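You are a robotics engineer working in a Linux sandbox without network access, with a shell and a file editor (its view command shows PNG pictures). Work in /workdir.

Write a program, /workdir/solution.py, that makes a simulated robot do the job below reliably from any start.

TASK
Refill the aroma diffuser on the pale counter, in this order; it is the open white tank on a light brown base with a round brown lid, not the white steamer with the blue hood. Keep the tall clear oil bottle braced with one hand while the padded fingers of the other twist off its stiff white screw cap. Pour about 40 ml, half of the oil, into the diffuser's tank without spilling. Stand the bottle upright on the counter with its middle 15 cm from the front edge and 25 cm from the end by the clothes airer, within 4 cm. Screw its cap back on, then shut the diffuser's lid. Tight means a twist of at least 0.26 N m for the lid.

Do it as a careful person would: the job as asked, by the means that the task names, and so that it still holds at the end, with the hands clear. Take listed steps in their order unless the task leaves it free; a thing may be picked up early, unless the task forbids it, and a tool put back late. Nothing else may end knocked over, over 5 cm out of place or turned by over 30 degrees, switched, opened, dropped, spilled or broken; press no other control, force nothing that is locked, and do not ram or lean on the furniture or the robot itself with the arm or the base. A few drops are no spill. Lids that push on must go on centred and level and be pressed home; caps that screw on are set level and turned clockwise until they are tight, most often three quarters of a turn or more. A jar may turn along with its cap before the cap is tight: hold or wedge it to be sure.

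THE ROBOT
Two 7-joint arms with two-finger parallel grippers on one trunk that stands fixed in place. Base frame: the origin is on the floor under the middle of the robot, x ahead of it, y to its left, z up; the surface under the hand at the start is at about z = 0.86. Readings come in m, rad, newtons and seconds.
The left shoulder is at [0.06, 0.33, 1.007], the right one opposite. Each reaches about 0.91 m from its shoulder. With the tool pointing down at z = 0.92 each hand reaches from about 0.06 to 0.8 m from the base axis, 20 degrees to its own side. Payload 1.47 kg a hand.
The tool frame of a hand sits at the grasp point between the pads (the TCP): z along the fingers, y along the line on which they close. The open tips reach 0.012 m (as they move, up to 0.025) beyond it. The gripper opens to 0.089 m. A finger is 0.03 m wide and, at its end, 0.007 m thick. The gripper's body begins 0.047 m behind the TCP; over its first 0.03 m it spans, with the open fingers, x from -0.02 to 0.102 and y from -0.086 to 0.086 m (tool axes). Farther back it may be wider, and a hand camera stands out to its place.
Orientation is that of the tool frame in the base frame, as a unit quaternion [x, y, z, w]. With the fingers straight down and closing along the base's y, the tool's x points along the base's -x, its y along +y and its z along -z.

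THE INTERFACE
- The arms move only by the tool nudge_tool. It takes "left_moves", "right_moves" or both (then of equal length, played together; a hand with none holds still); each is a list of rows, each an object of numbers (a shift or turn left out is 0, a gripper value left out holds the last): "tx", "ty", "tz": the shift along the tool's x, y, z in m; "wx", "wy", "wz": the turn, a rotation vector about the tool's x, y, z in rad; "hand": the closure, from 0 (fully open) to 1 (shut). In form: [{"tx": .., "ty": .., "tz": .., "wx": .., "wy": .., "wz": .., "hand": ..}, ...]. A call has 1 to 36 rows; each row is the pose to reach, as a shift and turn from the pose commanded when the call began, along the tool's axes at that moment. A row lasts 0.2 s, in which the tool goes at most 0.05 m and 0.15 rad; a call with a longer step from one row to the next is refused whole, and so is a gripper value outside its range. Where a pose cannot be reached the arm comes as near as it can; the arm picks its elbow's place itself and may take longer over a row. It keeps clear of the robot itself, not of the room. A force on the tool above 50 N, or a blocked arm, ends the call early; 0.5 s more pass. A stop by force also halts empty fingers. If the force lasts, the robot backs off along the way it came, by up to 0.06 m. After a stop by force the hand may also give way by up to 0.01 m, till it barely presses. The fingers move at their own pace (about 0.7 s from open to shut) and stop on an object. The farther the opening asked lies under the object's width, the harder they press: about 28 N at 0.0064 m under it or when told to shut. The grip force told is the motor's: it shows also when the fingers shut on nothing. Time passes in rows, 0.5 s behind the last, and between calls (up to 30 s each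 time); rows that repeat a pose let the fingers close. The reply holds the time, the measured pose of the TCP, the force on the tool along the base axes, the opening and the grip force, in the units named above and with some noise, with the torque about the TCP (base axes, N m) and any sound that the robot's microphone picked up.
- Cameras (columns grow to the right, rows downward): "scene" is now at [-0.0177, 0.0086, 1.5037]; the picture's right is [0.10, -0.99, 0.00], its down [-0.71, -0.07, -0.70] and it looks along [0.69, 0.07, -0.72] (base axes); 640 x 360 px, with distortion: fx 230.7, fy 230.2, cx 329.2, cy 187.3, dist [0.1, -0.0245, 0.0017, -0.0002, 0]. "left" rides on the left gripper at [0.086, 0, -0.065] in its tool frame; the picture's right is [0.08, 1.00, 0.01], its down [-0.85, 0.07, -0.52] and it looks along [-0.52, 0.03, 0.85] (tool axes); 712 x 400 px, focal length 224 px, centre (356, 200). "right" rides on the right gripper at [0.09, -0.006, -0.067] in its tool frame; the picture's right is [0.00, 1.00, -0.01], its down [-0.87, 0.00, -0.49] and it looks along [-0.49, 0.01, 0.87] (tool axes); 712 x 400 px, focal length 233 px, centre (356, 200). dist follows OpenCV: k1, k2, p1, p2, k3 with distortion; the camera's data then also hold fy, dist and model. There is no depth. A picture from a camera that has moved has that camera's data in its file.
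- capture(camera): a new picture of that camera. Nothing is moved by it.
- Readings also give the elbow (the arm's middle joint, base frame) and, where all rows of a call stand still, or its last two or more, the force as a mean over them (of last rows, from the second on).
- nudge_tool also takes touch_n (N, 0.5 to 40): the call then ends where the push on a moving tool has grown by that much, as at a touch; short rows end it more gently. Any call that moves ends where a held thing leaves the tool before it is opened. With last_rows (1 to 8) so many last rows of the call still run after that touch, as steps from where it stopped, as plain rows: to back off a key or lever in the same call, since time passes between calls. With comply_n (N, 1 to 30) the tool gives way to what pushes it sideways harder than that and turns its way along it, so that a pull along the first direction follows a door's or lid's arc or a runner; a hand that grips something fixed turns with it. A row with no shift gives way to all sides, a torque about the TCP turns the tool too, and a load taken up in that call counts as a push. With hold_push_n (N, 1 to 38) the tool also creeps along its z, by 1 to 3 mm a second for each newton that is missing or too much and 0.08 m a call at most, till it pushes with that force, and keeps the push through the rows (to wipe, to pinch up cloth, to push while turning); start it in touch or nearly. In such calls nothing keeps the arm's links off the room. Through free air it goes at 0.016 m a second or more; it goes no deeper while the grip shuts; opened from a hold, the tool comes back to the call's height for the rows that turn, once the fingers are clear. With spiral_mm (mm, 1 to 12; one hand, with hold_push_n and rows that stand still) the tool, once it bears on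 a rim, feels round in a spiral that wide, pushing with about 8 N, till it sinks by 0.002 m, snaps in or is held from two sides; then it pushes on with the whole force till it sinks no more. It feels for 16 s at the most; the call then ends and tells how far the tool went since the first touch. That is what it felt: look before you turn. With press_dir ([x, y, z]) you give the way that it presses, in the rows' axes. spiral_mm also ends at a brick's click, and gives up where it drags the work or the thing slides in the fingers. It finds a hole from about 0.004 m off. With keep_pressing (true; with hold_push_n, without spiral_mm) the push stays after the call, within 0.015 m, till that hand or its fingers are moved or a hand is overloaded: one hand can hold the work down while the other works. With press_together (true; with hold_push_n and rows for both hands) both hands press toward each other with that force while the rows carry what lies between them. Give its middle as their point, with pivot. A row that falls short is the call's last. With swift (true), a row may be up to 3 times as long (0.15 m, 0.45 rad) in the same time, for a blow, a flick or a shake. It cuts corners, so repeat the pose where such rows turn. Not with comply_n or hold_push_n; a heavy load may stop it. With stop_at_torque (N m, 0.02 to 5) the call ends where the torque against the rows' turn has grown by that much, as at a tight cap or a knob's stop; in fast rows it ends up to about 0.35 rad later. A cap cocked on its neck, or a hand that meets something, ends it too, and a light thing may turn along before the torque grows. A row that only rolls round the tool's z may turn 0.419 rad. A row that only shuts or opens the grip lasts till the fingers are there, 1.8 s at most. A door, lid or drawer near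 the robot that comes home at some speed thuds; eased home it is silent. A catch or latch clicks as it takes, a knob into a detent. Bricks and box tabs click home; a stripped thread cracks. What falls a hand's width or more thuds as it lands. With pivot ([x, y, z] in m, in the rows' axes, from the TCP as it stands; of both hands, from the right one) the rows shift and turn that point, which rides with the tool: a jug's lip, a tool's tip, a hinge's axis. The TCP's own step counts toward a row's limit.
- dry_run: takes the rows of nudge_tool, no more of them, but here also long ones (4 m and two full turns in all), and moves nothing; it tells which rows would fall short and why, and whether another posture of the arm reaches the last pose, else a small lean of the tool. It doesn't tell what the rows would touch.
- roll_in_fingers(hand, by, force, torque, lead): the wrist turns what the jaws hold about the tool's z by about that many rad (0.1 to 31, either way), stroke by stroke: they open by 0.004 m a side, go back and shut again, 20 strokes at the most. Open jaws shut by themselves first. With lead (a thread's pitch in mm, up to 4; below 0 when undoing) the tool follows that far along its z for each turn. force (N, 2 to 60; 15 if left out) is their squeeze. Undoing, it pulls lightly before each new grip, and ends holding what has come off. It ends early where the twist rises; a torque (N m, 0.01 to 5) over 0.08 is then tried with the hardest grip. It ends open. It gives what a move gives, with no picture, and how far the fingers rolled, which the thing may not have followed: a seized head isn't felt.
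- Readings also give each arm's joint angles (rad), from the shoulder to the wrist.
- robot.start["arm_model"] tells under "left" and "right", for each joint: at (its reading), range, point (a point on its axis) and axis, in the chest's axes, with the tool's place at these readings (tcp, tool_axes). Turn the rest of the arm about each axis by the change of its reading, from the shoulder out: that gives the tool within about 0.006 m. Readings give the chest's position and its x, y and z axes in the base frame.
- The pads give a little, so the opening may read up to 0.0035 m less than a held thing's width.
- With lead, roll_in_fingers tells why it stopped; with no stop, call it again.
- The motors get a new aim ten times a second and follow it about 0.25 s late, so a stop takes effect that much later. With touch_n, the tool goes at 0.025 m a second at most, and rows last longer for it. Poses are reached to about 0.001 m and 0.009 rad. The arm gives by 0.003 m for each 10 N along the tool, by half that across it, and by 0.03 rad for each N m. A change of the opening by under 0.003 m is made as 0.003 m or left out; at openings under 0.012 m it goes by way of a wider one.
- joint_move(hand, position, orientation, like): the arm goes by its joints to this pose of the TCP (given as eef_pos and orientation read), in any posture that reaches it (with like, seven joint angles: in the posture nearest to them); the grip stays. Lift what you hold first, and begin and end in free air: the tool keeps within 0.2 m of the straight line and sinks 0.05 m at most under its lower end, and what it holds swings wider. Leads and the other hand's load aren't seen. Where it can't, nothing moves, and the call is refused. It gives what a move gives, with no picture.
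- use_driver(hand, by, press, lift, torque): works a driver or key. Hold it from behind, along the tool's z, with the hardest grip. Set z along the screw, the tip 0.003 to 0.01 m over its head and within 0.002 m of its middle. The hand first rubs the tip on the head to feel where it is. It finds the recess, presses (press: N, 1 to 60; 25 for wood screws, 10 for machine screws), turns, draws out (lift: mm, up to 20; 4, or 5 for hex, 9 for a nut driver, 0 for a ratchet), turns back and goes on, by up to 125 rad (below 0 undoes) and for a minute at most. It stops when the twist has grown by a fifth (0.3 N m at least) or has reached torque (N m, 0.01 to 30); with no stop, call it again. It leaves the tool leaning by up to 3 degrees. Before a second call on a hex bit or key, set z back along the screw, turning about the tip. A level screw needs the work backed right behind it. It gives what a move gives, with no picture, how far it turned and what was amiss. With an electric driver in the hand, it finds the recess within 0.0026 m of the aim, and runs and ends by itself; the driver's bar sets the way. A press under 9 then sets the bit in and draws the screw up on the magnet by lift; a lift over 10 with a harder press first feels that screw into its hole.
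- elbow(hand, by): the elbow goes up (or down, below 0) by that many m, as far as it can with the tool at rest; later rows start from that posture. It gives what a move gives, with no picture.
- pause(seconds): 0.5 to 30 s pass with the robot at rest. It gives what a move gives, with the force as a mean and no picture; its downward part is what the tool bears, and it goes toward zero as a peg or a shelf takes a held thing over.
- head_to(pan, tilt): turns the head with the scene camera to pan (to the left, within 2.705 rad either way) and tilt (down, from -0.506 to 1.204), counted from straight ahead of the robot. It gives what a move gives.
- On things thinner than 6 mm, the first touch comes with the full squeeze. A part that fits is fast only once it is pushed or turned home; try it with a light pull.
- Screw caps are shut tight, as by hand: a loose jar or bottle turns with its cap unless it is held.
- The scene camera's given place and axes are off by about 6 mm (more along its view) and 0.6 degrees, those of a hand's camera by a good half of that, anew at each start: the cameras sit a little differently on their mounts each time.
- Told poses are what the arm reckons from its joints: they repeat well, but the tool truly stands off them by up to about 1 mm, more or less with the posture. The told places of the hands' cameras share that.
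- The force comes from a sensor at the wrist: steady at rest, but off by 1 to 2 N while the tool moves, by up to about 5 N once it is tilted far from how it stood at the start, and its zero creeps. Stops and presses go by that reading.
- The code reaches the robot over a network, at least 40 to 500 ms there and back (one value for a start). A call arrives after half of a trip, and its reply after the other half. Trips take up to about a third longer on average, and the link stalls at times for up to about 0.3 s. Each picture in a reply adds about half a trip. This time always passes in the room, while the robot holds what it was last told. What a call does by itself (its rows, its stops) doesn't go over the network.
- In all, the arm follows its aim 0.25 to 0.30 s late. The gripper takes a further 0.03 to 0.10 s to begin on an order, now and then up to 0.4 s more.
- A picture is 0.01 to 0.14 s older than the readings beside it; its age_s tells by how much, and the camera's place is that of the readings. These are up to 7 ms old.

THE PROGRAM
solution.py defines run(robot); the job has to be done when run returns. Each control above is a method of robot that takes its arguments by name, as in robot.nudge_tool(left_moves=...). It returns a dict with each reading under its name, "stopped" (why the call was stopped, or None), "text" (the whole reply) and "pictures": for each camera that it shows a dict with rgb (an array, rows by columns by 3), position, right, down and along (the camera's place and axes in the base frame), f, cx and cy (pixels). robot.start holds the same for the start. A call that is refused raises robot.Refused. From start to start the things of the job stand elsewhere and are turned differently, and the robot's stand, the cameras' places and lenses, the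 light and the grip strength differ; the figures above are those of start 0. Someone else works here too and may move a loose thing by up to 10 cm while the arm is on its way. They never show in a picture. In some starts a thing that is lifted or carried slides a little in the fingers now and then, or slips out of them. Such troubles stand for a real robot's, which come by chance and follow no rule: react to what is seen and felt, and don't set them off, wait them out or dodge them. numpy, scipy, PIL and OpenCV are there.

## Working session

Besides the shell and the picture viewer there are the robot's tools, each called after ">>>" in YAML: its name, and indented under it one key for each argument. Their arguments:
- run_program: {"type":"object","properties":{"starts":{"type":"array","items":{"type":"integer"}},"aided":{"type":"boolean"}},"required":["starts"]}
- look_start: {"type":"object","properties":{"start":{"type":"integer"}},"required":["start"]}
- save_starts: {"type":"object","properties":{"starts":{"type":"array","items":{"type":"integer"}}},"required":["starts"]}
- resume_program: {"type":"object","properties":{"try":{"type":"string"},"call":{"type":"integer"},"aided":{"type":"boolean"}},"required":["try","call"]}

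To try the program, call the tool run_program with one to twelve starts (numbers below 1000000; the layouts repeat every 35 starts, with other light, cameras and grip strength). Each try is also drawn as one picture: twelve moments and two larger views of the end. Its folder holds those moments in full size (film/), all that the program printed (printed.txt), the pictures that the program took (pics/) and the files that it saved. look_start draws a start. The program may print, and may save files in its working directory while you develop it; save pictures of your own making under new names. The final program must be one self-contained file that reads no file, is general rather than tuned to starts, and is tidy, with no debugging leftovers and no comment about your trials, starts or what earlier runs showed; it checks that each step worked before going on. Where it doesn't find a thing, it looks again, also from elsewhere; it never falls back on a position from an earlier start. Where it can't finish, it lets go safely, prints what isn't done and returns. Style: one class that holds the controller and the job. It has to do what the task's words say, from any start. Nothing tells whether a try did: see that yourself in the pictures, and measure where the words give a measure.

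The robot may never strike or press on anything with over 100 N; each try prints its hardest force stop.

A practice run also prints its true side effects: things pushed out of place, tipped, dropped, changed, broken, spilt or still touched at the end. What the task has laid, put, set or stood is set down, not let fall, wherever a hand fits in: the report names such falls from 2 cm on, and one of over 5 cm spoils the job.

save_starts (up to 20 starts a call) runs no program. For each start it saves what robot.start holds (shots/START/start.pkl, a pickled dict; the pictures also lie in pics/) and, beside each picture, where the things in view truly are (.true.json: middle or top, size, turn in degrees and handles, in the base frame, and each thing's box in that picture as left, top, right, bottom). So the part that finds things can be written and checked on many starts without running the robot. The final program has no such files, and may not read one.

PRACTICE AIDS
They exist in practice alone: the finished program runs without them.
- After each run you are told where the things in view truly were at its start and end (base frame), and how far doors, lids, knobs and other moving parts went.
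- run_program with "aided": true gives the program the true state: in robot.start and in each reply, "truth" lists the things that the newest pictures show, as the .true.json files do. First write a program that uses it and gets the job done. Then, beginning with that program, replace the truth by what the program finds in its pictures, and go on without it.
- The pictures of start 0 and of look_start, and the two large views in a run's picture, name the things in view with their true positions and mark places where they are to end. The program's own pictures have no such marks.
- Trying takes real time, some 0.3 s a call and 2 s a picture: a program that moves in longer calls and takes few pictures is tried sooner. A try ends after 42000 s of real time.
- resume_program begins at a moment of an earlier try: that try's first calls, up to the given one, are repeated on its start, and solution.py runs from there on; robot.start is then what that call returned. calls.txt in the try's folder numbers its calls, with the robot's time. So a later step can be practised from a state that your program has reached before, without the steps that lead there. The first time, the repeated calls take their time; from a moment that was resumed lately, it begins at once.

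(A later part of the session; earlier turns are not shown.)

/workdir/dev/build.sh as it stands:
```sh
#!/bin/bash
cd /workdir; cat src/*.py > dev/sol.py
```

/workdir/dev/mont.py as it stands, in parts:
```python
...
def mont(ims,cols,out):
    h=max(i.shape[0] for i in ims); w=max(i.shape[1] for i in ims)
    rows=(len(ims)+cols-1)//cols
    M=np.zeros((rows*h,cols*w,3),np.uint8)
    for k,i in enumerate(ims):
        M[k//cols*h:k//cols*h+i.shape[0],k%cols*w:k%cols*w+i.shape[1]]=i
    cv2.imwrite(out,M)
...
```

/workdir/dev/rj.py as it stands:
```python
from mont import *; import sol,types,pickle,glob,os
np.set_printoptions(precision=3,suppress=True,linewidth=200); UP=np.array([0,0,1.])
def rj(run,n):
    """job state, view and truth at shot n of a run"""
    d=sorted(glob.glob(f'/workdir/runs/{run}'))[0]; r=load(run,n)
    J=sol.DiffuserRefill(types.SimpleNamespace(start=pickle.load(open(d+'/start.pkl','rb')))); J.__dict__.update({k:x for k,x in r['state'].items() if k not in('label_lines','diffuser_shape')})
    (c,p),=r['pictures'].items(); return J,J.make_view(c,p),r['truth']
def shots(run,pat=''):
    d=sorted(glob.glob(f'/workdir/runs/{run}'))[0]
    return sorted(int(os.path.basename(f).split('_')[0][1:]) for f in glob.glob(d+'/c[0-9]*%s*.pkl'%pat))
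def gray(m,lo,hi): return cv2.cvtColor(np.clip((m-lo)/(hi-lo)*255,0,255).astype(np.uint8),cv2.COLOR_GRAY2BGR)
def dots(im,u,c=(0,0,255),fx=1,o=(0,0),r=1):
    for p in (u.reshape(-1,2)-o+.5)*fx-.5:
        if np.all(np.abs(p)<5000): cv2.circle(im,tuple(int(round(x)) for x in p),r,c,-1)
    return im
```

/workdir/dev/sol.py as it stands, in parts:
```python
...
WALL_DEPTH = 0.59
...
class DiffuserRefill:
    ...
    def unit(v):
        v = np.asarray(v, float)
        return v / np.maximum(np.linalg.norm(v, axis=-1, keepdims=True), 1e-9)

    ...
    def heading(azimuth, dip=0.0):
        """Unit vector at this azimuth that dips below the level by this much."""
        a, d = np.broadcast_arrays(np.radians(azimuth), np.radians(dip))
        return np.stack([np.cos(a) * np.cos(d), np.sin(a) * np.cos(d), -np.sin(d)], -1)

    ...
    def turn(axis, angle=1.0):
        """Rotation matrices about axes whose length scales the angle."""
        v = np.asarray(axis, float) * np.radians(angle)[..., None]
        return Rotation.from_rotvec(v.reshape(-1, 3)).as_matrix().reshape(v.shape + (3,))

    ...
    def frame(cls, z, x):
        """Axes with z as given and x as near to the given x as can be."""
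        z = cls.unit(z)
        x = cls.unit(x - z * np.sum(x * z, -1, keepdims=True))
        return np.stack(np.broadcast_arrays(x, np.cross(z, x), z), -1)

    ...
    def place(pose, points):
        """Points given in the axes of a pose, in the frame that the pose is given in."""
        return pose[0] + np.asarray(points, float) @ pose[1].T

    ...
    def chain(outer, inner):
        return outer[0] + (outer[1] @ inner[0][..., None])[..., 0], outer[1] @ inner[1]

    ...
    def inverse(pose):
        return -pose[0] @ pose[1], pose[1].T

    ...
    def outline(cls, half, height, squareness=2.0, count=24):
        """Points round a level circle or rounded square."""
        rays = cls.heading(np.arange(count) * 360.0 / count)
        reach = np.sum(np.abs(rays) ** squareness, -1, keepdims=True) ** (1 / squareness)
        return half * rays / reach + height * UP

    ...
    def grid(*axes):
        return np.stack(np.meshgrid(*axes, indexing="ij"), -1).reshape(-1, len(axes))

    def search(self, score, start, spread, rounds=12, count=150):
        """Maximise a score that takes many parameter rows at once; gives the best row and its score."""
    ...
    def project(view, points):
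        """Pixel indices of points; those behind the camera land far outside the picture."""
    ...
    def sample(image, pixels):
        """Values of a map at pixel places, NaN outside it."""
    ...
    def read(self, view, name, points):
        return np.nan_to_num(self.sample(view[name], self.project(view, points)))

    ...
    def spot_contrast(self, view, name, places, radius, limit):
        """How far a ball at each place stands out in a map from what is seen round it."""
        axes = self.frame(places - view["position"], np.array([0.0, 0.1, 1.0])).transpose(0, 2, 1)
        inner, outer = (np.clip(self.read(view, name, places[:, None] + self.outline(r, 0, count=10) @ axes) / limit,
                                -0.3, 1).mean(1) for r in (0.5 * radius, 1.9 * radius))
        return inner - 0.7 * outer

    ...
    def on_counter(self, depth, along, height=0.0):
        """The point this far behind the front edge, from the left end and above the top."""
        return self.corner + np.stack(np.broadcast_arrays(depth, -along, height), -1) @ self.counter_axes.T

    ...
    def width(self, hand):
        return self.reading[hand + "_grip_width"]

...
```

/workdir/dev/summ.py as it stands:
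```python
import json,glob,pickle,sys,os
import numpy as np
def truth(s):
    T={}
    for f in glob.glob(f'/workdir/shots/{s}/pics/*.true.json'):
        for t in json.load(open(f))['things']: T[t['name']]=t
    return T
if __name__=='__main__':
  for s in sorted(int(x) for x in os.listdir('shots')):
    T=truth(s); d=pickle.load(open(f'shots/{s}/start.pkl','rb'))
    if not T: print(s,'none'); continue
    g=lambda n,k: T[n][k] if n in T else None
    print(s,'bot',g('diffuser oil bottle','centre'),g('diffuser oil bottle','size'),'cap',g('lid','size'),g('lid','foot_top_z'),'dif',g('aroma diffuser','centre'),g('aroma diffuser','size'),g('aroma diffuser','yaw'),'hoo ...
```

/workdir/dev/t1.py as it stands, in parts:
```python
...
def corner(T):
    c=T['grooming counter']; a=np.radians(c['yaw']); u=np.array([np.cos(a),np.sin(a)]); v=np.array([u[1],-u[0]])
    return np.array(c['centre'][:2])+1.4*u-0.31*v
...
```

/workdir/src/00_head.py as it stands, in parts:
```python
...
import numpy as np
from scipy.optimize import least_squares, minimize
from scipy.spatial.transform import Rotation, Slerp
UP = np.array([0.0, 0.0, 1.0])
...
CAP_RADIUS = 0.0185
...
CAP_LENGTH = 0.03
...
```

```bash
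cd /workdir && grep -v "shot\|capture" runs/008_start9/log.txt | cut -c1-190 | sed -n 20,95p
```

```text
== unscrew_cap after call 24 cpu 4
#25 t36.6 unscrew_cap nudge_tool [13] p[ 0.477 -0.038  1.116] w88.8 F[-0.1  0.2  0.1]  
#26 t38.9 unscrew_cap nudge_tool [8] p[ 0.476 -0.039  1.067] w88.8 F[ 0.  -0.2  0. ]  
#27 t40.5 unscrew_cap/grip nudge_tool [2] p[ 0.477 -0.04   1.068] w36.9 F[ 2.5 -1.   1.3]  
#28 t63.6 unscrew_cap roll_in_fingers ['right', -12, 60, -3, 2.0] p[ 0.477 -0.042  1.075] w36.9 F[ 0.1 -0.1 -0.4] it has come off its thread and is still held ['fingers rolled: -5.236']
#29 t64.7 unscrew_cap/grip nudge_tool [2] p[ 0.477 -0.042  1.075] w36.9 F[ 0.2 -0.3 -0.4]  
#30 t67.2 unscrew_cap/shift nudge_tool [5, 10] p[ 0.477 -0.042  1.115] w36.9 F[0.2 0.1 0. ]  
#31 t73.8 unscrew_cap/go_to_post nudge_tool [30] p[ 0.403 -0.229  1.171] w36.9 F[-0.3 -0.3  0.4]  
== pour_oil after call 31 cpu 4
#32 t75.9 pour_oil/shift nudge_tool [7] p[ 0.476 -0.037  0.956] w65.1 F[-0.2  0.3 -0.9]  
   held [-2.4, 0.4, 6.3] [ 1.     0.004 -0.03 ] match 0.66 err(tool) [-3.0, 0.7, 0.4] age 0
#34 t81.0 pour_oil/carry nudge_tool [21] p[0.349 0.148 1.067] w65.1 F[-0.1 -0.1 -1. ]  
   held [-1.9, 0.4, 5.4] [ 1.     0.004 -0.015] match 0.59 err(tool) [-1.9, 0.6, 0.5] age 0
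#36 t82.7 pour_oil/raise_elbow elbow ['left', 0.3] p[0.35  0.148 1.067] w65.1 F[ 0.   0.  -0.5]  
   diffuser [   0.736   -0.016    0.86  -104.492   69.378    1.187    1.169] err [-0.6, 11.6, -7.3] -5.5 lid 72.2 age 0
   pour plan (array([[-23.366, -65.977,   0.042,   0.   ,   0.012,  -0.   ,  -0.   ,  -0.001]]), np.float64(0.02096765746762164))
#39 t87.8 pour_oil/carry nudge_tool [16] p[0.564 0.061 1.014] w65.1 F[-0.6  0.  -0.8]  
   held [-2.3, 0.3, 6.3] [ 1.     0.004 -0.028] match 0.58 err(tool) [-1.9, 0.1, 1.1] age 0
   diffuser [   0.738   -0.013    0.856 -100.944   71.466    0.395    0.59 ] err [1.4, 14.8, -11.0] -1.9 lid 72.2 age 0
   (dry) tip 103.0
#42 t92.3 pour_oil/carry nudge_tool [16] p[0.35  0.148 1.068] w65.1 F[ 0.1 -0.3 -0.7]  
   held [-1.8, 0.5, 5.2] [ 1.     0.002 -0.013] match 0.60 err(tool) [-1.8, 0.4, 0.7] age 0
#44 t96.5 pour_oil/carry nudge_tool [16] p[0.348 0.153 1.062] w65.1 F[-0.2  0.3 -0.8]  
#45 t97.8 pour_oil/raise_elbow elbow ['left', 0.3] p[0.348 0.153 1.062] w65.1 F[-0.5  0.  -0.7]  
== stand_bottle after call 45 cpu 6
   held [-2.2, 0.4, 6.3] [ 1.     0.004 -0.029] match 0.67 err(tool) [-3.1, 1.0, 1.2] age 0
#47 t100.6 stand_bottle/carry nudge_tool [9] p[0.358 0.166 0.94 ] w65.1 F[-0.5  0.2 -0.7]  
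   held [-2.3, 0.4, 6.2] [ 1.     0.004 -0.026] match 0.65 err(tool) [-2.4, 0.0, 0.6] age 0
#49 t102.3 stand_bottle/carry nudge_tool [4] p[0.358 0.166 0.935] w65.1 F[-0.6  0.1 -0.7]  
#50 t104.7 stand_bottle/shift nudge_tool [19, 4] p[0.358 0.166 0.927] w65.1 F[-0.4  0.4  0.3] stopped in row 9 (left hand): the force on the tool changed by as much as was asked; the command
   joints [ 0.17  0.07 -0.46  2.71  1.35  1.66 -2.78] predicted [ 0.17  0.14 -0.46  2.69  1.37  1.67 -2.84]
   held [-2.3, 0.3, 6.1] [ 1.     0.006 -0.026] match 0.64 err(tool) [-2.6, 0.1, 1.1] age 0
== screw_cap_on after call 51 cpu 6
#52 t108.4 screw_cap_on nudge_tool [14] p[0.358 0.156 1.127] w36.9 F[ 0.1  0.  -0.2]  
   joints [ 0.61  0.46  0.66  1.04 -0.28  1.72 -0.05] predicted [ 0.54  0.5   0.79  1.03 -0.35  1.73 -0.02]
#53 t110.3 screw_cap_on/seat_cap nudge_tool [6] p[0.358 0.155 1.103] w36.9 F[-0.2 -0.1  0. ]  
#54 t111.4 screw_cap_on/seat_cap pause [0.5]   
#55 t116.2 screw_cap_on/seat_cap nudge_tool [24, 5] p[0.358 0.156 1.071] w36.9 F[0.3 0.8 0.7] stopped in row 21 (right hand): the force on the tool changed by as much as was asked; the comma
#56 t147.2 screw_cap_on roll_in_fingers ['right', 12, 60, 3, 0.42] p[0.358 0.158 1.069] w55.2 F[-0.4  0.2 -0.4] the twist at the wrist rose to the torque asked for ['fingers rolled: 4.59']
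#57 t148.6 screw_cap_on/grip nudge_tool [2] p[0.358 0.158 1.069] w88.8 F[-0.3  0.  -0.5]  
#58 t150.3 screw_cap_on/shift nudge_tool [5] p[0.358 0.158 1.109] w88.8 F[-0.2  0.2 -0.6]  
#59 t154.7 screw_cap_on/go_to_post nudge_tool [19] p[ 0.401 -0.229  1.171] w88.8 F[-0.5  0.1  0.4]  
   joints [ 0.4  -0.83 -0.5   2.49  0.85  1.1  -1.55] predicted [ 0.31 -0.78 -0.45  2.47  0.91  1.16 -1.59]
#60 t156.0 screw_cap_on/release_bottle/grip nudge_tool [2] p[0.358 0.165 0.926] w88.8 F[-0.3  0.1  0. ]  
#61 t158.9 screw_cap_on/release_bottle/shift nudge_tool [11] p[0.352 0.25  0.929] w88.8 F[-0.2  0.2 -0.1]  
#62 t161.3 screw_cap_on/release_bottle/go_to_post nudge_tool [9] p[0.372 0.26  1.111] w88.8 F[-0.6  0.1 -0.1]  
#63 t162.5 screw_cap_on/release_bottle/go_to_post/raise_elbow elbow ['left', 0.3] p[0.372 0.26  1.111] w88.8 F[-0.4 -0.3  0.4]  
== shut_lid after call 63 cpu 6
   diffuser [   0.736   -0.021    0.867 -104.872   70.667    1.015   -1.003] err [-0.6, 7.2, -0.4] -5.9 lid 72.2 age 0
   lid plan (np.float64(0.01650106254460728), 'right') [ 0.643 -0.01  -0.766]
#67 t167.2 shut_lid nudge_tool [14] p[ 0.675 -0.076  1.199] w88.8 F[ 0.   0.5 -0.8]  
   joints [-0.03  0.27  0.63  1.36 -0.6   1.01  0.73] predicted [-0.13  0.29  0.76  1.36 -0.65  1.02  0.75]
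   diffuser [   0.739   -0.023    0.866 -100.86    71.781    0.755   -2.739] err [1.8, 5.2, -1.0] -1.9 lid 72.2 age 0
#70 t169.5 shut_lid/grip nudge_tool [2] p[ 0.674 -0.076  1.199] w0.0 F[ 0.2  0.3 -0.6]  
#71 t171.2 shut_lid nudge_tool [5] p[ 0.711 -0.082  1.164] w0.0 F[ 0.1  0.2 -0.2]  
#72 t180.4 shut_lid nudge_tool [29, 6] p[0.739 0.041 1.038] w0.0 F[ 0.2  0.1 -0.2]  ['heard: thud']
#73 t184.8 shut_lid nudge_tool [24, 5] p[0.742 0.044 1.019] w0.0 F[-0.2  0.1  0.9] stopped in row 19 (right hand): the force on the tool changed by as much as was asked; the commanded pose n
#74 t189.1 shut_lid nudge_tool [18] p[ 0.674 -0.078  1.2  ] w0.0 F[ 0.1  0.2 -0.6]  
   joints [-0.04  0.27  0.63  1.36 -0.6   1.01  0.72] predicted [-0.11  0.28  0.73  1.36 -0.64  1.02  0.75]
#75 t190.7 shut_lid/grip nudge_tool [2] p[ 0.674 -0.077  1.2  ] w88.8 F[ 0.1  0.2 -0.4]  
#76 t194.2 shut_lid/go_to_post nudge_tool [14] p[ 0.401 -0.229  1.171] w88.8 F[-0.5  0.  -0.2]  
   diffuser [  0.738  -0.023   0.868 -98.574  -0.55    0.968  -2.347] err [0.5, 5.2, 0.2] 0.4 lid -0.0 age 0
```

```bash
cd /workdir && for d in runs/00[789]* runs/010*; do echo -n "${d#runs/} "; grep "  diffuser" $d/log.txt | sed -E 's/.*err (\[[^]]*\]) ([-0-9.]+).*/\1\2/; s/\.[0-9]//g; s/ //g' | tr '\n' ' '; echo; done; cd dev; python lay.py | tail -22 | cut -c1-150
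```

```text
007_start0 [-2,0,2]-0 
007_start2 [1,-1,-1]-2 [2,1,-5]-1 [6,10,-9]1 [1,-0,-2]-0 [-0,2,-2]-0 [1,-0,-1]-0 
008_start1 [0,3,-4]-0 [0,5,-9]-0 [-0,4,-8]-2 [-3,0,-2]-1 [-0,1,-6]-1 [-1,1,-0]-1 
008_start11 [4,-1,-2]-0 [4,-0,-6]-0 [4,-2,-0]-0 [3,-2,-2]0 [2,-5,0]-0 [3,-0,-2]-1 
008_start14 [-0,2,-2]0 [2,6,-6]0 [3,8,-6]0 [0,2,-2]0 [-1,1,-4]1 [1,-0,-2]0 
008_start18 [3,1,1]-0 [2,-0,2]-0 
008_start3 diffuser[023-005058-7959228014046] diffuser[022-00606-6999192063038] diffuser[026-001056-903945407066] diffuser[023-007058-7399221025099] [2,-0,-3]-0 [1,-2,-1]0 
008_start4 [4,2,2]-0 [-1,0,9]1 [2,7,-0]2 [2,3,2]1 [2,5,1]1 [2,3,2]1 
008_start5 [0,-1,-1]0 [5,2,-7]1 [6,1,-7]0 [3,-3,-2]-0 [2,-1,-3]-0 [2,-2,-1]-0 
008_start7 [2,0,-3]1 [-1,-5,3]1 [1,0,-3]-3 
008_start8 [3,-5,-4]1 [1,-7,-5]2 
008_start9 [1,4,-1]-5 [-0,11,-7]-5 [1,14,-11]-1 [-0,7,-0]-5 [1,5,-1]-1 [0,5,0]0 
009_start11 [3,0,-3]0 [5,1,-6]-0 
009_start2 [2,-2,-1]-1 [2,1,-5]-0 
009_start30 [0,-5,-2]-0 [-1,-4,2]1 
009_start9 [0,7,0]-2 [2,10,-7]-2 
010_start41 [0,1,0]0 
010_start45 [1,-2,-2]-0 
010_start54 [1,2,-0]-0 
010_start55 [1,2,-0]0 
010_start61 [6,-2,-3]-1 
010_start63 [2,-0,-0]-1 
21 [ 0.707 -0.025] L 0.74 R 0.72 H 144 bot [ 0.464 -0.105] R 0.46 -123 sep 0.26
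22 [ 0.624 -0.01 ] L 0.66 R 0.65 H 27 bot [0.436 0.026] R 0.52 -90 sep 0.19
24 [0.685 0.042] L 0.69 R 0.73 H 82 bot [ 0.486 -0.05 ] R 0.51 -66 sep 0.22
26 [ 0.762 -0.086] L 0.82 R 0.74 H -87 bot [ 0.463 -0.192] R 0.43 -74 sep 0.32
27 [ 0.673 -0.146] L 0.78 R 0.64 H 29 bot [ 0.482 -0.19 ] R 0.44 -109 sep 0.20
28 [0.696 0.019] L 0.71 R 0.73 H -69 bot [ 0.505 -0.065] R 0.52 -82 sep 0.21
29 [ 0.709 -0.001] L 0.73 R 0.73 H 133 bot [ 0.472 -0.08 ] R 0.48 -109 sep 0.25
30 [ 0.728 -0.211] L 0.86 R 0.68 H 89 bot [ 0.447 -0.173] R 0.42 -106 sep 0.28
31 [ 0.649 -0.057] L 0.70 R 0.65 H -32 bot [ 0.484 -0.081] R 0.49 -71 sep 0.17
32 [0.717 0.032] L 0.72 R 0.75 H 47 bot [ 0.506 -0.12 ] R 0.49 -64 sep 0.26
33 [0.631 0.002] L 0.66 R 0.66 H -141 bot [ 0.475 -0.099] R 0.47 -76 sep 0.19
34 [0.783 0.047] L 0.78 R 0.82 H -158 bot [ 0.483 -0.016] R 0.53 -63 sep 0.31
diffuser oil bottle 32 [0.23 0.35 0.11] [0.28 0.48 0.11] [0.076 0.076 0.213]
aroma diffuser 32 [0.35 0.27 0.06] [0.55 0.47 0.06] [0.13  0.13  0.115]
lid 32 [0.23 0.35 0.2 ] [0.28 0.48 0.2 ] [0.038 0.038 0.03 ]
day cream pump bottle 3 [0.47 0.23 0.6 ] [0.48 0.23 0.6 ] [0.048 0.048 0.134]
face toner bottle 1 [0.47 0.15 0.61] [0.47 0.15 0.61] [0.058 0.036 0.156]
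comb 20 [0.19 0.08 0.  ] [0.31 0.15 0.  ] [0.166 0.038 0.004]
nail polish bottle 22 [0.09 0.73 0.04] [0.11 0.75 0.04] [0.032 0.032 0.072]
face steamer 14 [0.36 0.62 0.06] [0.38 0.62 0.06] [0.13  0.13  0.115]
nail tip holder 1 [0.21 0.81 0.01] [0.21 0.81 0.01] [0.09  0.03  0.018]
hand cream pump bottle 1 [0.48 0.14 0.07] [0.48 0.14 0.07] [0.051 0.051 0.142]
```

```bash
cd /workdir
cat > src/37_cap.py <<'E'
    # ------------------------------------------------------------------ finding the cap

    def edge_map(self, view, blur):
        """The name of the view's map of edges, as complex numbers that turn twice as fast as the edge does."""
        name = "edges", blur
        if name not in view:
            down, right = np.gradient(view["light"])
            squared = (right + 1j * down) ** 2
            view[name] = gaussian_filter(squared / (np.abs(squared) + 0.025 ** 2), blur)
        return name

    def cap_match(self, view, centres, axes, blur, sides=1.0):
        """How well the rims, and with a weight the sides, of caps with these centres and axes show as edges."""
        frames = self.frame(axes, view["position"] - centres).swapaxes(1, 2)
        ends = np.array([-1, 1])[:, None, None] * CAP_LENGTH / 2 * UP
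        circle, run = self.outline(CAP_RADIUS, 0), np.linspace(-0.4, 0.4, 5)[:, None] * CAP_LENGTH * UP
        points = np.vstack([*(circle + ends), run + circle[6], run + circle[18]])
        tangents = np.vstack([np.cross(UP, circle)] * 2 + [np.tile(UP * CAP_RADIUS, (10, 1))])
        eye = (frames @ (view["position"] - centres)[..., None])[:, None, :, 0]
        shown = (np.sum(((eye - points) * points)[..., :2], -1) > 0) | ((eye - points)[..., 2] * points[:, 2] > 0)
        weights = np.c_[shown[:, :-10], np.full((len(centres), 10), sides)]
        pixels, ahead = (self.project(view, centres[:, None] + (points + step * tangents) @ frames) for step in (0, 0.05))
        across = np.exp(-2j * np.angle((ahead - pixels) @ [1j, -1]))
        edges = np.nan_to_num(self.sample(view[self.edge_map(view, blur)], pixels))
        return np.sum(weights * np.real(edges * across), 1) / (36 + 10 * sides)

    def fit_loose_cap(self, view, centre, reach):
        """Centre, axis (toward the closed end) and match of a cap that lies on the counter near a place."""
        found = []
        for dip, height in ((90, CAP_LENGTH / 2), (0, CAP_RADIUS)):
            def score(rows, blur):
                return (self.cap_match(view, rows[:, :3], self.heading(rows[:, 3], dip), blur)
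                        - 1000 * (rows[:, 2] - self.corner[2] - height) ** 2)

            steps = np.arange(-reach, reach, 0.004)
            rows = self.grid(centre[0] + steps, centre[1] + steps, [self.corner[2] + height], np.arange(0, 180, 20 + 2 * dip))
            row = rows[score(rows, 2).argmax()]
            for blur in (2, 0.7):
                row, match = self.search(lambda rows: score(rows, blur), row, blur * np.array([0.001, 0.001, 0.001, 5]), 6, 64)
            found.append((match, row[:3], self.heading(row[3], dip)))
        match, centre, axis = max(found, key=lambda entry: entry[0])
        self.found = found
        axes = self.frame(axis * np.sign(axis @ (view["position"] - centre)), self.heading(45, 45))
        end, around = (np.median(self.read(view, "light", points)) for points in (
            self.place((centre, axes), self.outline(0.008, CAP_LENGTH / 2)), centre + self.outline(0.04, 0)))
        self.row = end - around
        return centre, axes[:, 2] * np.sign(end - around + 0.7), match

    def fit_held_cap(self, view):
        """The cap's pose in the right hand's axes, and the match."""
        def score(rows, blur):
            centres, axes = self.chain(view["tool"], (rows[:, :3], self.turn([0, 1, 0], rows[:, 3])))
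            return self.cap_match(view, centres, axes[..., 2], blur, sides=0)

        rows = self.grid(np.arange(-0.012, 0.013, 0.002), [0], np.arange(-0.012, 0.025, 0.002), np.arange(-24, 25, 4))
        row = rows[score(rows, 3).argmax()]
        for blur in (2, 0.7):
            row, match = self.search(lambda rows: score(rows, blur), row, blur * np.array([0.001, 0.0003, 0.001, 2]), 8, 96)
        self.row = row
        return (row[:3] * [1, 0, 1], self.turn([0, 1, 0], row[3])), match

E
sed -i 's/^from scipy.optimize import least_squares, minimize/from scipy.ndimage import gaussian_filter\n&/' src/00_head.py
dev/build.sh; cd dev; cat > t11.py <<'E'
from rj import *; import time
for s in (41,45,54,55,61,63):
    run='010_start%d'%s
    for n in shots(run,'right_pics'):
        J,v,T=rj(run,n); t=T['lid']; c=np.array(t['centre'])
        if c[2]>.95 or np.linalg.norm(v['position']-c)>.3: continue
        t0=time.time(); p,a,m=J.fit_loose_cap(v,c+[.01,-.012,0],.03)
        print(s,n,t['tilt'],((p-c)*1e3).round().astype(int),a.round(2),'m %.2f'%m,[round(float(f[0]),2) for f in J.found],'end %.2f'%J.row,'cos %.2f'%abs(a@J.unit(v['position']-p)))
E
python t11.py
```

```text
41 20 0 [-1 -1 -3] [-0.  0.  1.] m 0.62 [0.62, 0.33] end 0.09 cos 0.98
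41 21 0 [-3 -2 -6] [-0. -0.  1.] m 0.62 [0.62, 0.37] end 0.14 cos 0.90
41 22 0 [-1  4  2] [ 0.24  0.97 -0.  ] m 0.44 [0.42, 0.44] end -0.65 cos 0.56
41 27 90 [-1  0 -3] [-0.51 -0.86  0.  ] m 0.63 [0.41, 0.63] end -1.37 cos 0.20
41 28 90 [-3  0 -4] [-0.51 -0.86  0.  ] m 0.68 [0.39, 0.68] end -1.38 cos 0.30
41 29 90 [-2 -2 -4] [-0.5  -0.86  0.  ] m 0.56 [0.34, 0.56] end -1.97 cos 0.56
41 33 0 [-1  1 -2] [-0.  0.  1.] m 0.51 [0.51, 0.29] end 0.05 cos 0.98
41 34 0 [-3 -1 -5] [-0.  0.  1.] m 0.52 [0.52, 0.34] end 0.07 cos 0.90
41 35 0 [-3 -1 -4] [-0.  0.  1.] m 0.39 [0.39, 0.34] end -0.01 cos 0.82
45 20 0 [ 0 -2 -3] [-0. -0.  1.] m 0.71 [0.71, 0.35] end 0.22 cos 0.98
45 21 0 [-3 -2 -6] [-0.  0.  1.] m 0.66 [0.66, 0.4] end 0.21 cos 0.91
45 22 0 [3 2 2] [ 0.53  0.85 -0.  ] m 0.49 [0.47, 0.49] end -0.53 cos 0.54
45 27 90 [ 1 -1 -3] [-0.52 -0.86  0.  ] m 0.67 [0.48, 0.67] end -1.02 cos 0.20
45 28 90 [ 0 -1 -2] [-0.51 -0.86  0.  ] m 0.70 [0.44, 0.7] end -1.14 cos 0.25
45 29 90 [ 0 -3 -4] [-0.53 -0.85  0.  ] m 0.61 [0.36, 0.61] end -1.91 cos 0.55
45 33 0 [ 0 -2 -4] [-0.  0.  1.] m 0.74 [0.74, 0.36] end 0.21 cos 0.98
45 34 0 [-2 -2 -5] [-0.  0.  1.] m 0.68 [0.68, 0.38] end 0.21 cos 0.91
45 35 0 [2 3 3] [ 0.45  0.89 -0.  ] m 0.48 [0.48, 0.48] end -0.57 cos 0.55
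54 20 0 [ 0  2 -3] [-0.  0.  1.] m 0.70 [0.7, 0.36] end 0.16 cos 0.98
54 21 0 [-1  1 -5] [-0. -0.  1.] m 0.62 [0.62, 0.42] end 0.20 cos 0.91
54 22 0 [2 4 2] [ 0.47  0.88 -0.  ] m 0.45 [0.44, 0.45] end -0.56 cos 0.54
54 27 90 [ 1  1 -2] [-0.52 -0.85  0.  ] m 0.65 [0.47, 0.65] end -1.26 cos 0.18
54 28 90 [ 0  1 -2] [-0.51 -0.86  0.  ] m 0.71 [0.43, 0.71] end -1.35 cos 0.28
54 29 90 [ 0 -1 -4] [-0.56 -0.83  0.  ] m 0.63 [0.36, 0.63] end -1.83 cos 0.53
55 20 0 [ 0 -1 -4] [-0.  0.  1.] m 0.64 [0.64, 0.32] end 0.19 cos 0.98
55 21 0 [-2 -1 -7] [-0.  0.  1.] m 0.64 [0.64, 0.39] end 0.20 cos 0.91
55 22 0 [-1 -2 -4] [-0.  0.  1.] m 0.56 [0.56, 0.48] end 0.11 cos 0.84
55 27 90 [ 0  0 -3] [-0.49 -0.87  0.  ] m 0.70 [0.43, 0.7] end -1.42 cos 0.19
55 28 90 [-1  0 -4] [-0.49 -0.87  0.  ] m 0.71 [0.44, 0.71] end -1.31 cos 0.25
55 29 90 [-1 -2 -4] [-0.47 -0.88  0.  ] m 0.68 [0.36, 0.68] end -1.85 cos 0.54
61 20 0 [0 2 0] [-0. -0.  1.] m 0.63 [0.63, 0.37] end 0.14 cos 0.98
61 21 0 [-2 -1 -5] [-0.  0.  1.] m 0.65 [0.65, 0.43] end 0.17 cos 0.90
61 22 0 [-1 -1 -3] [-0.  0.  1.] m 0.50 [0.5, 0.47] end 0.10 cos 0.83
61 27 90 [ 0 -1 -2] [-0.5  -0.87  0.  ] m 0.67 [0.44, 0.67] end -1.32 cos 0.20
61 28 90 [-2 -1 -4] [-0.49 -0.87  0.  ] m 0.69 [0.46, 0.69] end -1.44 cos 0.26
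61 29 90 [ 0 -2 -3] [-0.51 -0.86  0.  ] m 0.65 [0.42, 0.65] end -1.76 cos 0.56
61 33 180 [ 0 -1 -4] [ 0. -0. -1.] m 0.74 [0.74, 0.43] end -1.71 cos 0.98
61 34 180 [-2  0 -4] [ 0. -0. -1.] m 0.72 [0.72, 0.5] end -1.28 cos 0.91
61 35 180 [-2 -1 -4] [ 0.  0. -1.] m 0.61 [0.61, 0.58] end -1.77 cos 0.83
63 20 0 [ 0  0 -3] [-0.  0.  1.] m 0.64 [0.64, 0.31] end 0.15 cos 0.98
63 21 0 [-1  0 -5] [-0.  0.  1.] m 0.61 [0.61, 0.37] end 0.18 cos 0.91
63 22 0 [ 0 -2 -5] [-0. -0.  1.] m 0.39 [0.39, 0.39] end 0.01 cos 0.84
63 27 90 [ 0  1 -1] [-0.49 -0.87  0.  ] m 0.62 [0.44, 0.62] end -1.01 cos 0.18
63 28 90 [ 0  1 -3] [-0.51 -0.86  0.  ] m 0.63 [0.44, 0.63] end -1.14 cos 0.25
63 29 90 [ 0 -1 -4] [-0.53 -0.85  0.  ] m 0.57 [0.34, 0.57] end -1.87 cos 0.54
```

```bash
cd /workdir/dev; cat > t12.py <<'E'
from rj import *; import time
ims=[]
for run,ns in [('010_start%d'%s,(17,23,24)) for s in (41,45,54,55,61,63)]+[('009_start%d'%s,None) for s in (2,9,11,30)]:
    for n in ns or shots(run,'right')[-1:]:
        J,v,T=rj(run,n); t=T['lid']; c=J.place(J.inverse(v['tool']),t['centre'])
        t0=time.time(); (p,R),m=J.fit_held_cap(v)
        print(run,n,'true',(c*1e3).round(),t['tilt'],'fit',(J.row*[1e3,1e3,1e3,1]).round(1),'m %.2f'%m,'w %.1f'%(J.width('right')*1e3))
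        if len(ims)<6 or not ns:
            P=J.place(J.chain(v['tool'],(J.row[:3],R)),np.vstack([J.outline(sol.CAP_RADIUS,z,count=40) for z in(-.015,.015)]))
            im=cv2.resize(v['rgb'][160:400,260:450,::-1],None,fx=1.6,fy=1.6); ims.append(dots(im,J.project(v,P),fx=1.6,o=(260,160),r=1))
mont(ims,5,'/workdir/view/a.jpg')
E
python t12.py
```

```text
010_start41 17 true [-1.  1.  7.] 0 fit [-9.7  0.7 12.2 -0.7] m 0.57 w 36.7
010_start41 23 true [ 4.  1. 14.] 0 fit [ 3.6 -0.1 15.  21.7] m 0.64 w 36.7
010_start41 24 true [ 4.  2. 14.] 80 fit [ 2.8 -0.3 16.  21.1] m 0.47 w 36.7
010_start45 17 true [ 1. -0.  7.] 0 fit [-13.9  -1.6  15.3  -0.3] m 0.62 w 37.6
010_start45 23 true [ 5. -1. 14.] 0 fit [ 3.6  0.4 16.2 21.7] m 0.55 w 37.6
010_start45 24 true [ 6. -0. 15.] 80 fit [ 3.1 -0.1  1.2 -9.7] m 0.33 w 37.6
010_start54 17 true [ 1. -0.  5.] 0 fit [ -9.2   1.8  33.9 -25. ] m 0.51 w 36.7
010_start54 23 true [ 6.  0. 13.] 0 fit [ 5.4 -0.4 14.9 22.8] m 0.49 w 36.7
010_start54 24 true [ 6. -0. 13.] 80 fit [ -0.9   1.3  24.6 -16.2] m 0.42 w 36.7
010_start55 17 true [ 0. -1.  6.] 1 fit [ -8.2  -1.   34.4 -22.8] m 0.50 w 37.4
010_start55 23 true [ 5. -0. 14.] 0 fit [-12.3   0.4  -8.4  22.3] m 0.57 w 37.4
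010_start55 24 true [ 6.  0. 14.] 80 fit [ 3.4  0.  16.3 21.5] m 0.54 w 37.4
010_start61 17 true [ 1. -0.  4.] 0 fit [-1.9 -0.   6.1  4.2] m 0.57 w 37.2
010_start61 23 true [ 6.  0. 14.] 0 fit [-12.5  -0.  -11.6  -1.2] m 0.47 w 37.2
010_start61 24 true [ 6. -0. 14.] 80 fit [ -0.4   0.9  29.4 -35.1] m 0.40 w 37.2
010_start63 17 true [-2. -0.  7.] 0 fit [-5.  -0.  11.9  4.2] m 0.59 w 37.3
010_start63 23 true [ 5. -0. 14.] 0 fit [ 4.5  0.  16.8 22.5] m 0.55 w 37.3
010_start63 24 true [ 6.  0. 14.] 80 fit [  2.9   0.1  27.1 -34. ] m 0.40 w 37.3
009_start2 55 true [-1. -1.  7.] 0 fit [-7.7  1.  12.3  3. ] m 0.59 w 37.2
009_start9 55 true [-0.  0.  6.] 0 fit [-8.5  1.1 12.7 -1.1] m 0.59 w 36.9
009_start11 50 true [-1.  0.  6.] 68 fit [-14.9   0.3  15.4  -1.6] m 0.53 w 36.8
009_start30 55 true [-2. -1.  8.] 1 fit [-4.7  0.  11.9  6.8] m 0.48 w 37.3
```

View /workdir/view/a.jpg

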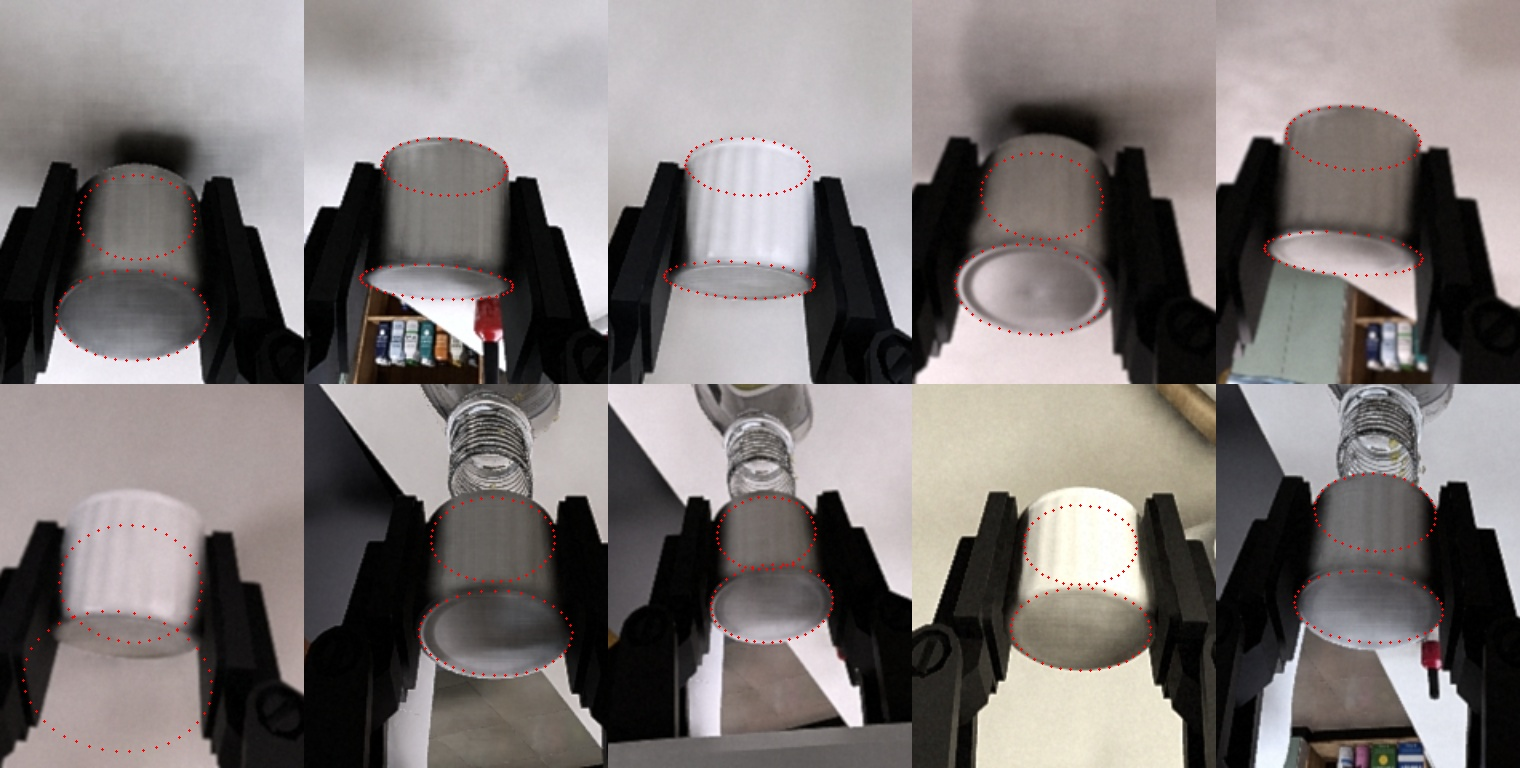

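```bash
cd /workdir && cat > src/37_cap.py <<'E'
    # ------------------------------------------------------------------ finding a fallen cap

    def edge_map(self, view, blur):
        """The name of the view's map of edges, as complex numbers that turn twice as fast as the edge does."""
        name = "edges", blur
        if name not in view:
            down, right = np.gradient(view["light"])
            squared = (right + 1j * down) ** 2
            view[name] = gaussian_filter(squared / (np.abs(squared) + 0.025 ** 2), blur)
        return name

    def cap_match(self, view, centres, axes, blur):
        """How well the rims and sides of caps with these centres and axes show as edges."""
        frames = self.frame(axes, view["position"] - centres).swapaxes(1, 2)
        circle, run = self.outline(CAP_RADIUS - 0.0005, 0), np.linspace(-0.5, 0.5, 7)[:, None] * CAP_LENGTH * UP
        points = np.vstack([circle + run[0], circle + run[-1], run[1:-1] + circle[6], run[1:-1] + circle[18]])
        tangents = np.vstack([self.unit(np.cross(UP, circle))] * 2 + [UP] * 10)
        rays = (frames @ (view["position"] - centres)[..., None])[:, None, :, 0] - points
        shown = (np.sum((rays * points)[..., :2], -1) > 0) | (rays[..., 2] * points[:, 2] > 0) | (tangents[:, 2] > 0)
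        pixels, ahead = (self.project(view, centres[:, None] + (points + step * tangents) @ frames) for step in (0, 0.001))
        edges = np.nan_to_num(self.sample(view[self.edge_map(view, blur)], pixels))
        return np.sum(shown * np.real(edges * np.exp(-2j * np.angle((ahead - pixels) @ [1j, -1]))), 1) / 46

    def fit_cap(self, view, place):
        """Centre, axis and match of a cap that stands or lies on the counter near a place."""
        found, steps = [], np.arange(-0.016, 0.017, 0.004)
        for dip, height, azimuths in ((-90, CAP_LENGTH / 2, [0]), (0, CAP_RADIUS, np.arange(0, 180, 20))):
            def score(blur):
                return lambda rows: (self.cap_match(view, rows[:, :3], self.heading(rows[:, 3], dip), blur)
                                     - 2000 * (rows[:, 2] - self.corner[2] - height) ** 2)

            rows = self.grid(place[0] + steps, place[1] + steps, [self.corner[2] + height], azimuths)
            row, match = self.search(score(0.7), rows[score(2)(rows).argmax()], [0.002, 0.002, 0.002, 8], 8, 64)
            found.append((np.array([*row[:2], rows[0, 2]]), self.heading(row[3], dip), match))
        return max(found, key=lambda entry: entry[2])

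    def spot_cap(self, view):
        """The best fit of a cap to the small pale things that stand out on the bare counter."""
        pale = (np.hypot(view["warm"], view["pink"]) < 0.12) * view["lit"]
        view["detail"] = gaussian_filter(np.abs(view[self.edge_map(view, 0.7)]), 2) * pale
        places = self.on_counter(*self.grid(np.arange(0.01, WALL_DEPTH, 0.008), np.arange(0.01, 1.1, 0.008)).T, CAP_RADIUS)
        values, found = self.spot_contrast(view, "detail", places, 1.3 * CAP_RADIUS, 0.5), []
        for _ in range(4):
            place = places[values.argmax()]
            self.row = getattr(self, "row", []) + [round(values.max(), 2)]
            values[np.linalg.norm(places - place, axis=1) < 0.04] = -np.inf
            found.append(self.fit_cap(view, place))
        self.found = found
        return max(found, key=lambda entry: entry[2])

    def closed_end(self, view, centre, axis):
        """The cap's axis, turned toward its closed end; the open one looks dark inside."""
        axis = axis * np.sign(axis @ (view["position"] - centre))
        end = self.place((centre, self.frame(axis, self.heading(45, 45))), self.outline(0.007, CAP_LENGTH / 2))
        inside, around = (np.median(self.read(view, "light", points)) for points in (end, centre + self.outline(0.04, 0)))
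        self.tip_seen = inside - around
        return -axis if inside < around - 0.8 else axis

E
dev/build.sh; cd dev; cat > t11.py <<'E'
from rj import *; import time
for s in (41,45,54,55,61,63):
    run='010_start%d'%s
    for n in (19,20,26,27,32,33):
        if n not in shots(run): continue
        J,v,T=rj(run,n); t=T['lid']; c=np.array(t['centre']); J.row=[]
        t0=time.time(); p,a,m=J.spot_cap(v); a=J.closed_end(v,p,a)
        print(s,n,t['tilt'],((p-c)*1e3).round().astype(int),a.round(1),np.array(J.row),np.array([f[2] for f in J.found]).round(2),'end %.2f'%J.tip_seen,'cos %.2f'%abs(a@J.unit(v['position']-p)))
print(time.time()-t0)
E
python t11.py
```

```text
41 19 0 [ 162 -174   -1] [0. 0. 1.] [0.85 0.84 0.84 0.8 ] [0.38 0.2  0.25 0.36] end 0.27 cos 0.93
41 20 0 [-1  0 -1] [0. 0. 1.] [0.75 0.73 0.72 0.72] [0.55 0.64 0.22 0.37] end 0.09 cos 0.98
41 26 90 [-1 -1 -1] [-0.5 -0.8  0. ] [0.88 0.85 0.84 0.82] [0.19 0.34 0.31 0.44] end -0.28 cos 0.32
41 27 90 [-1  0 -1] [-0.5 -0.9  0. ] [0.84 0.77 0.71 0.65] [0.64 0.53 0.21 0.48] end -1.35 cos 0.20
41 32 0 [226  70   3] [ 0.  1. -0.] [0.87 0.85 0.84 0.83] [0.2  0.34 0.34 0.39] end -0.19 cos 0.06
41 33 0 [ 243 -165    3] [ 0.6  0.8 -0. ] [0.78 0.78 0.72 0.69] [0.3  0.24 0.15 0.21] end -0.37 cos 0.04
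45 19 0 [ 180 -156    2] [-0.1  1.  -0. ] [0.91 0.83 0.82 0.81] [0.29 0.35 0.3  0.21] end -0.07 cos 0.06
45 20 0 [ 1 -1 -1] [ 0. -0.  1.] [0.78 0.75 0.68 0.66] [0.3  0.18 0.72 0.55] end 0.22 cos 0.98
45 26 90 [243  12  -2] [ 0.6 -0.8  0. ] [0.91 0.83 0.82 0.81] [0.3  0.21 0.26 0.44] end -0.30 cos 0.08
45 27 90 [ 1 -1 -2] [-0.5 -0.9  0. ] [0.77 0.74 0.72 0.71] [0.24 0.15 0.54 0.68] end -1.08 cos 0.20
45 32 0 [182  28   2] [-0.4  0.9 -0. ] [0.89 0.84 0.82 0.81] [0.3  0.38 0.25 0.43] end -0.98 cos 0.20
45 33 0 [ 134 -160    2] [-0.1  1.  -0. ] [0.76 0.74 0.65 0.63] [0.26 0.29 0.09 0.24] end 1.69 cos 0.66
54 19 0 [ 240 -176    3] [-0.2 -1.   0. ] [0.84 0.83 0.8  0.8 ] [0.41 0.42 0.28 0.26] end -0.16 cos 0.03
54 20 0 [ 0  2 -1] [ 0. -0.  1.] [0.7  0.69 0.65 0.54] [0.2  0.36 0.7  0.28] end 0.16 cos 0.98
54 26 90 [ 1  4 -1] [-0.5 -0.8  0. ] [0.86 0.83 0.77 0.77] [0.51 0.47 0.51 0.19] end -0.14 cos 0.36
54 27 90 [ 1  1 -1] [-0.5 -0.9  0. ] [0.82 0.72 0.69 0.57] [0.35 0.65 0.21 0.24] end -1.27 cos 0.18
55 19 0 [ 0  0 -2] [ 0. -0.  1.] [0.88 0.85 0.78 0.76] [0.42 0.2  0.33 0.72] end 0.21 cos 0.92
55 20 0 [ 0  0 -2] [0. 0. 1.] [0.67 0.63 0.63 0.62] [0.3  0.08 0.55 0.66] end 0.19 cos 0.98
55 26 90 [-1  2 -2] [-0.5 -0.9  0. ] [0.86 0.85 0.81 0.8 ] [0.31 0.38 0.62 0.33] end -0.05 cos 0.36
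55 27 90 [ 0  0 -2] [-0.5 -0.9  0. ] [0.76 0.73 0.73 0.62] [0.34 0.71 0.28 0.07] end -1.41 cos 0.19
55 32 159 [ 175  -50 -248] [-0.2 -1.   0. ] [0.87 0.87 0.77 0.77] [0.33 0.2  0.21 0.32] end 0.15 cos 0.03
61 19 0 [431   2   2] [-0.3  1.  -0. ] [0.83 0.83 0.79 0.77] [0.26 0.2  0.21 0.34] end -1.27 cos 0.04
61 20 0 [-1  0 -1] [ 0. -0.  1.] [0.66 0.65 0.65 0.63] [0.64 0.31 0.33 0.32] end 0.14 cos 0.98
61 26 90 [ 70 382  -2] [ 1.  -0.2  0. ] [0.81 0.79 0.78 0.77] [0.05 0.51 0.48 0.28] end 0.61 cos 0.03
61 27 90 [ 0  0 -2] [-0.5 -0.9  0. ] [0.8  0.69 0.67 0.62] [0.68 0.21 0.38 0.36] end -1.33 cos 0.20
61 32 180 [-1  1 -1] [-0.  0. -1.] [0.88 0.83 0.82 0.77] [0.27 0.1  0.61 0.23] end -0.97 cos 0.84
61 33 180 [ 1 -1 -1] [-0. -0. -1.] [0.68 0.66 0.62 0.6 ] [0.23 0.43 0.77 0.07] end -1.69 cos 0.98
63 19 0 [327  53   3] [ 0.5 -0.9  0. ] [0.84 0.83 0.81 0.81] [0.33 0.39 0.15 0.27] end -0.13 cos 0.04
63 20 0 [1 1 0] [ 0. -0.  1.] [0.73 0.71 0.6  0.6 ] [0.67 0.37 0.24 0.14] end 0.15 cos 0.98
63 26 90 [0 0 0] [-0.5 -0.8  0. ] [0.81 0.8  0.79 0.79] [0.4  0.15 0.35 0.5 ] end -0.09 cos 0.32
63 27 90 [-3  4  0] [-0.5 -0.9  0. ] [0.84 0.73 0.64 0.6 ] [0.47 0.42 0.19 0.16] end -0.95 cos 0.18
63 32 160 [ 269  176 -245] [ 0.5 -0.8  0. ] [0.84 0.79 0.79 0.78] [0.33 0.09 0.27 0.4 ] end -0.16 cos 0.04
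0.1245582103729248
```

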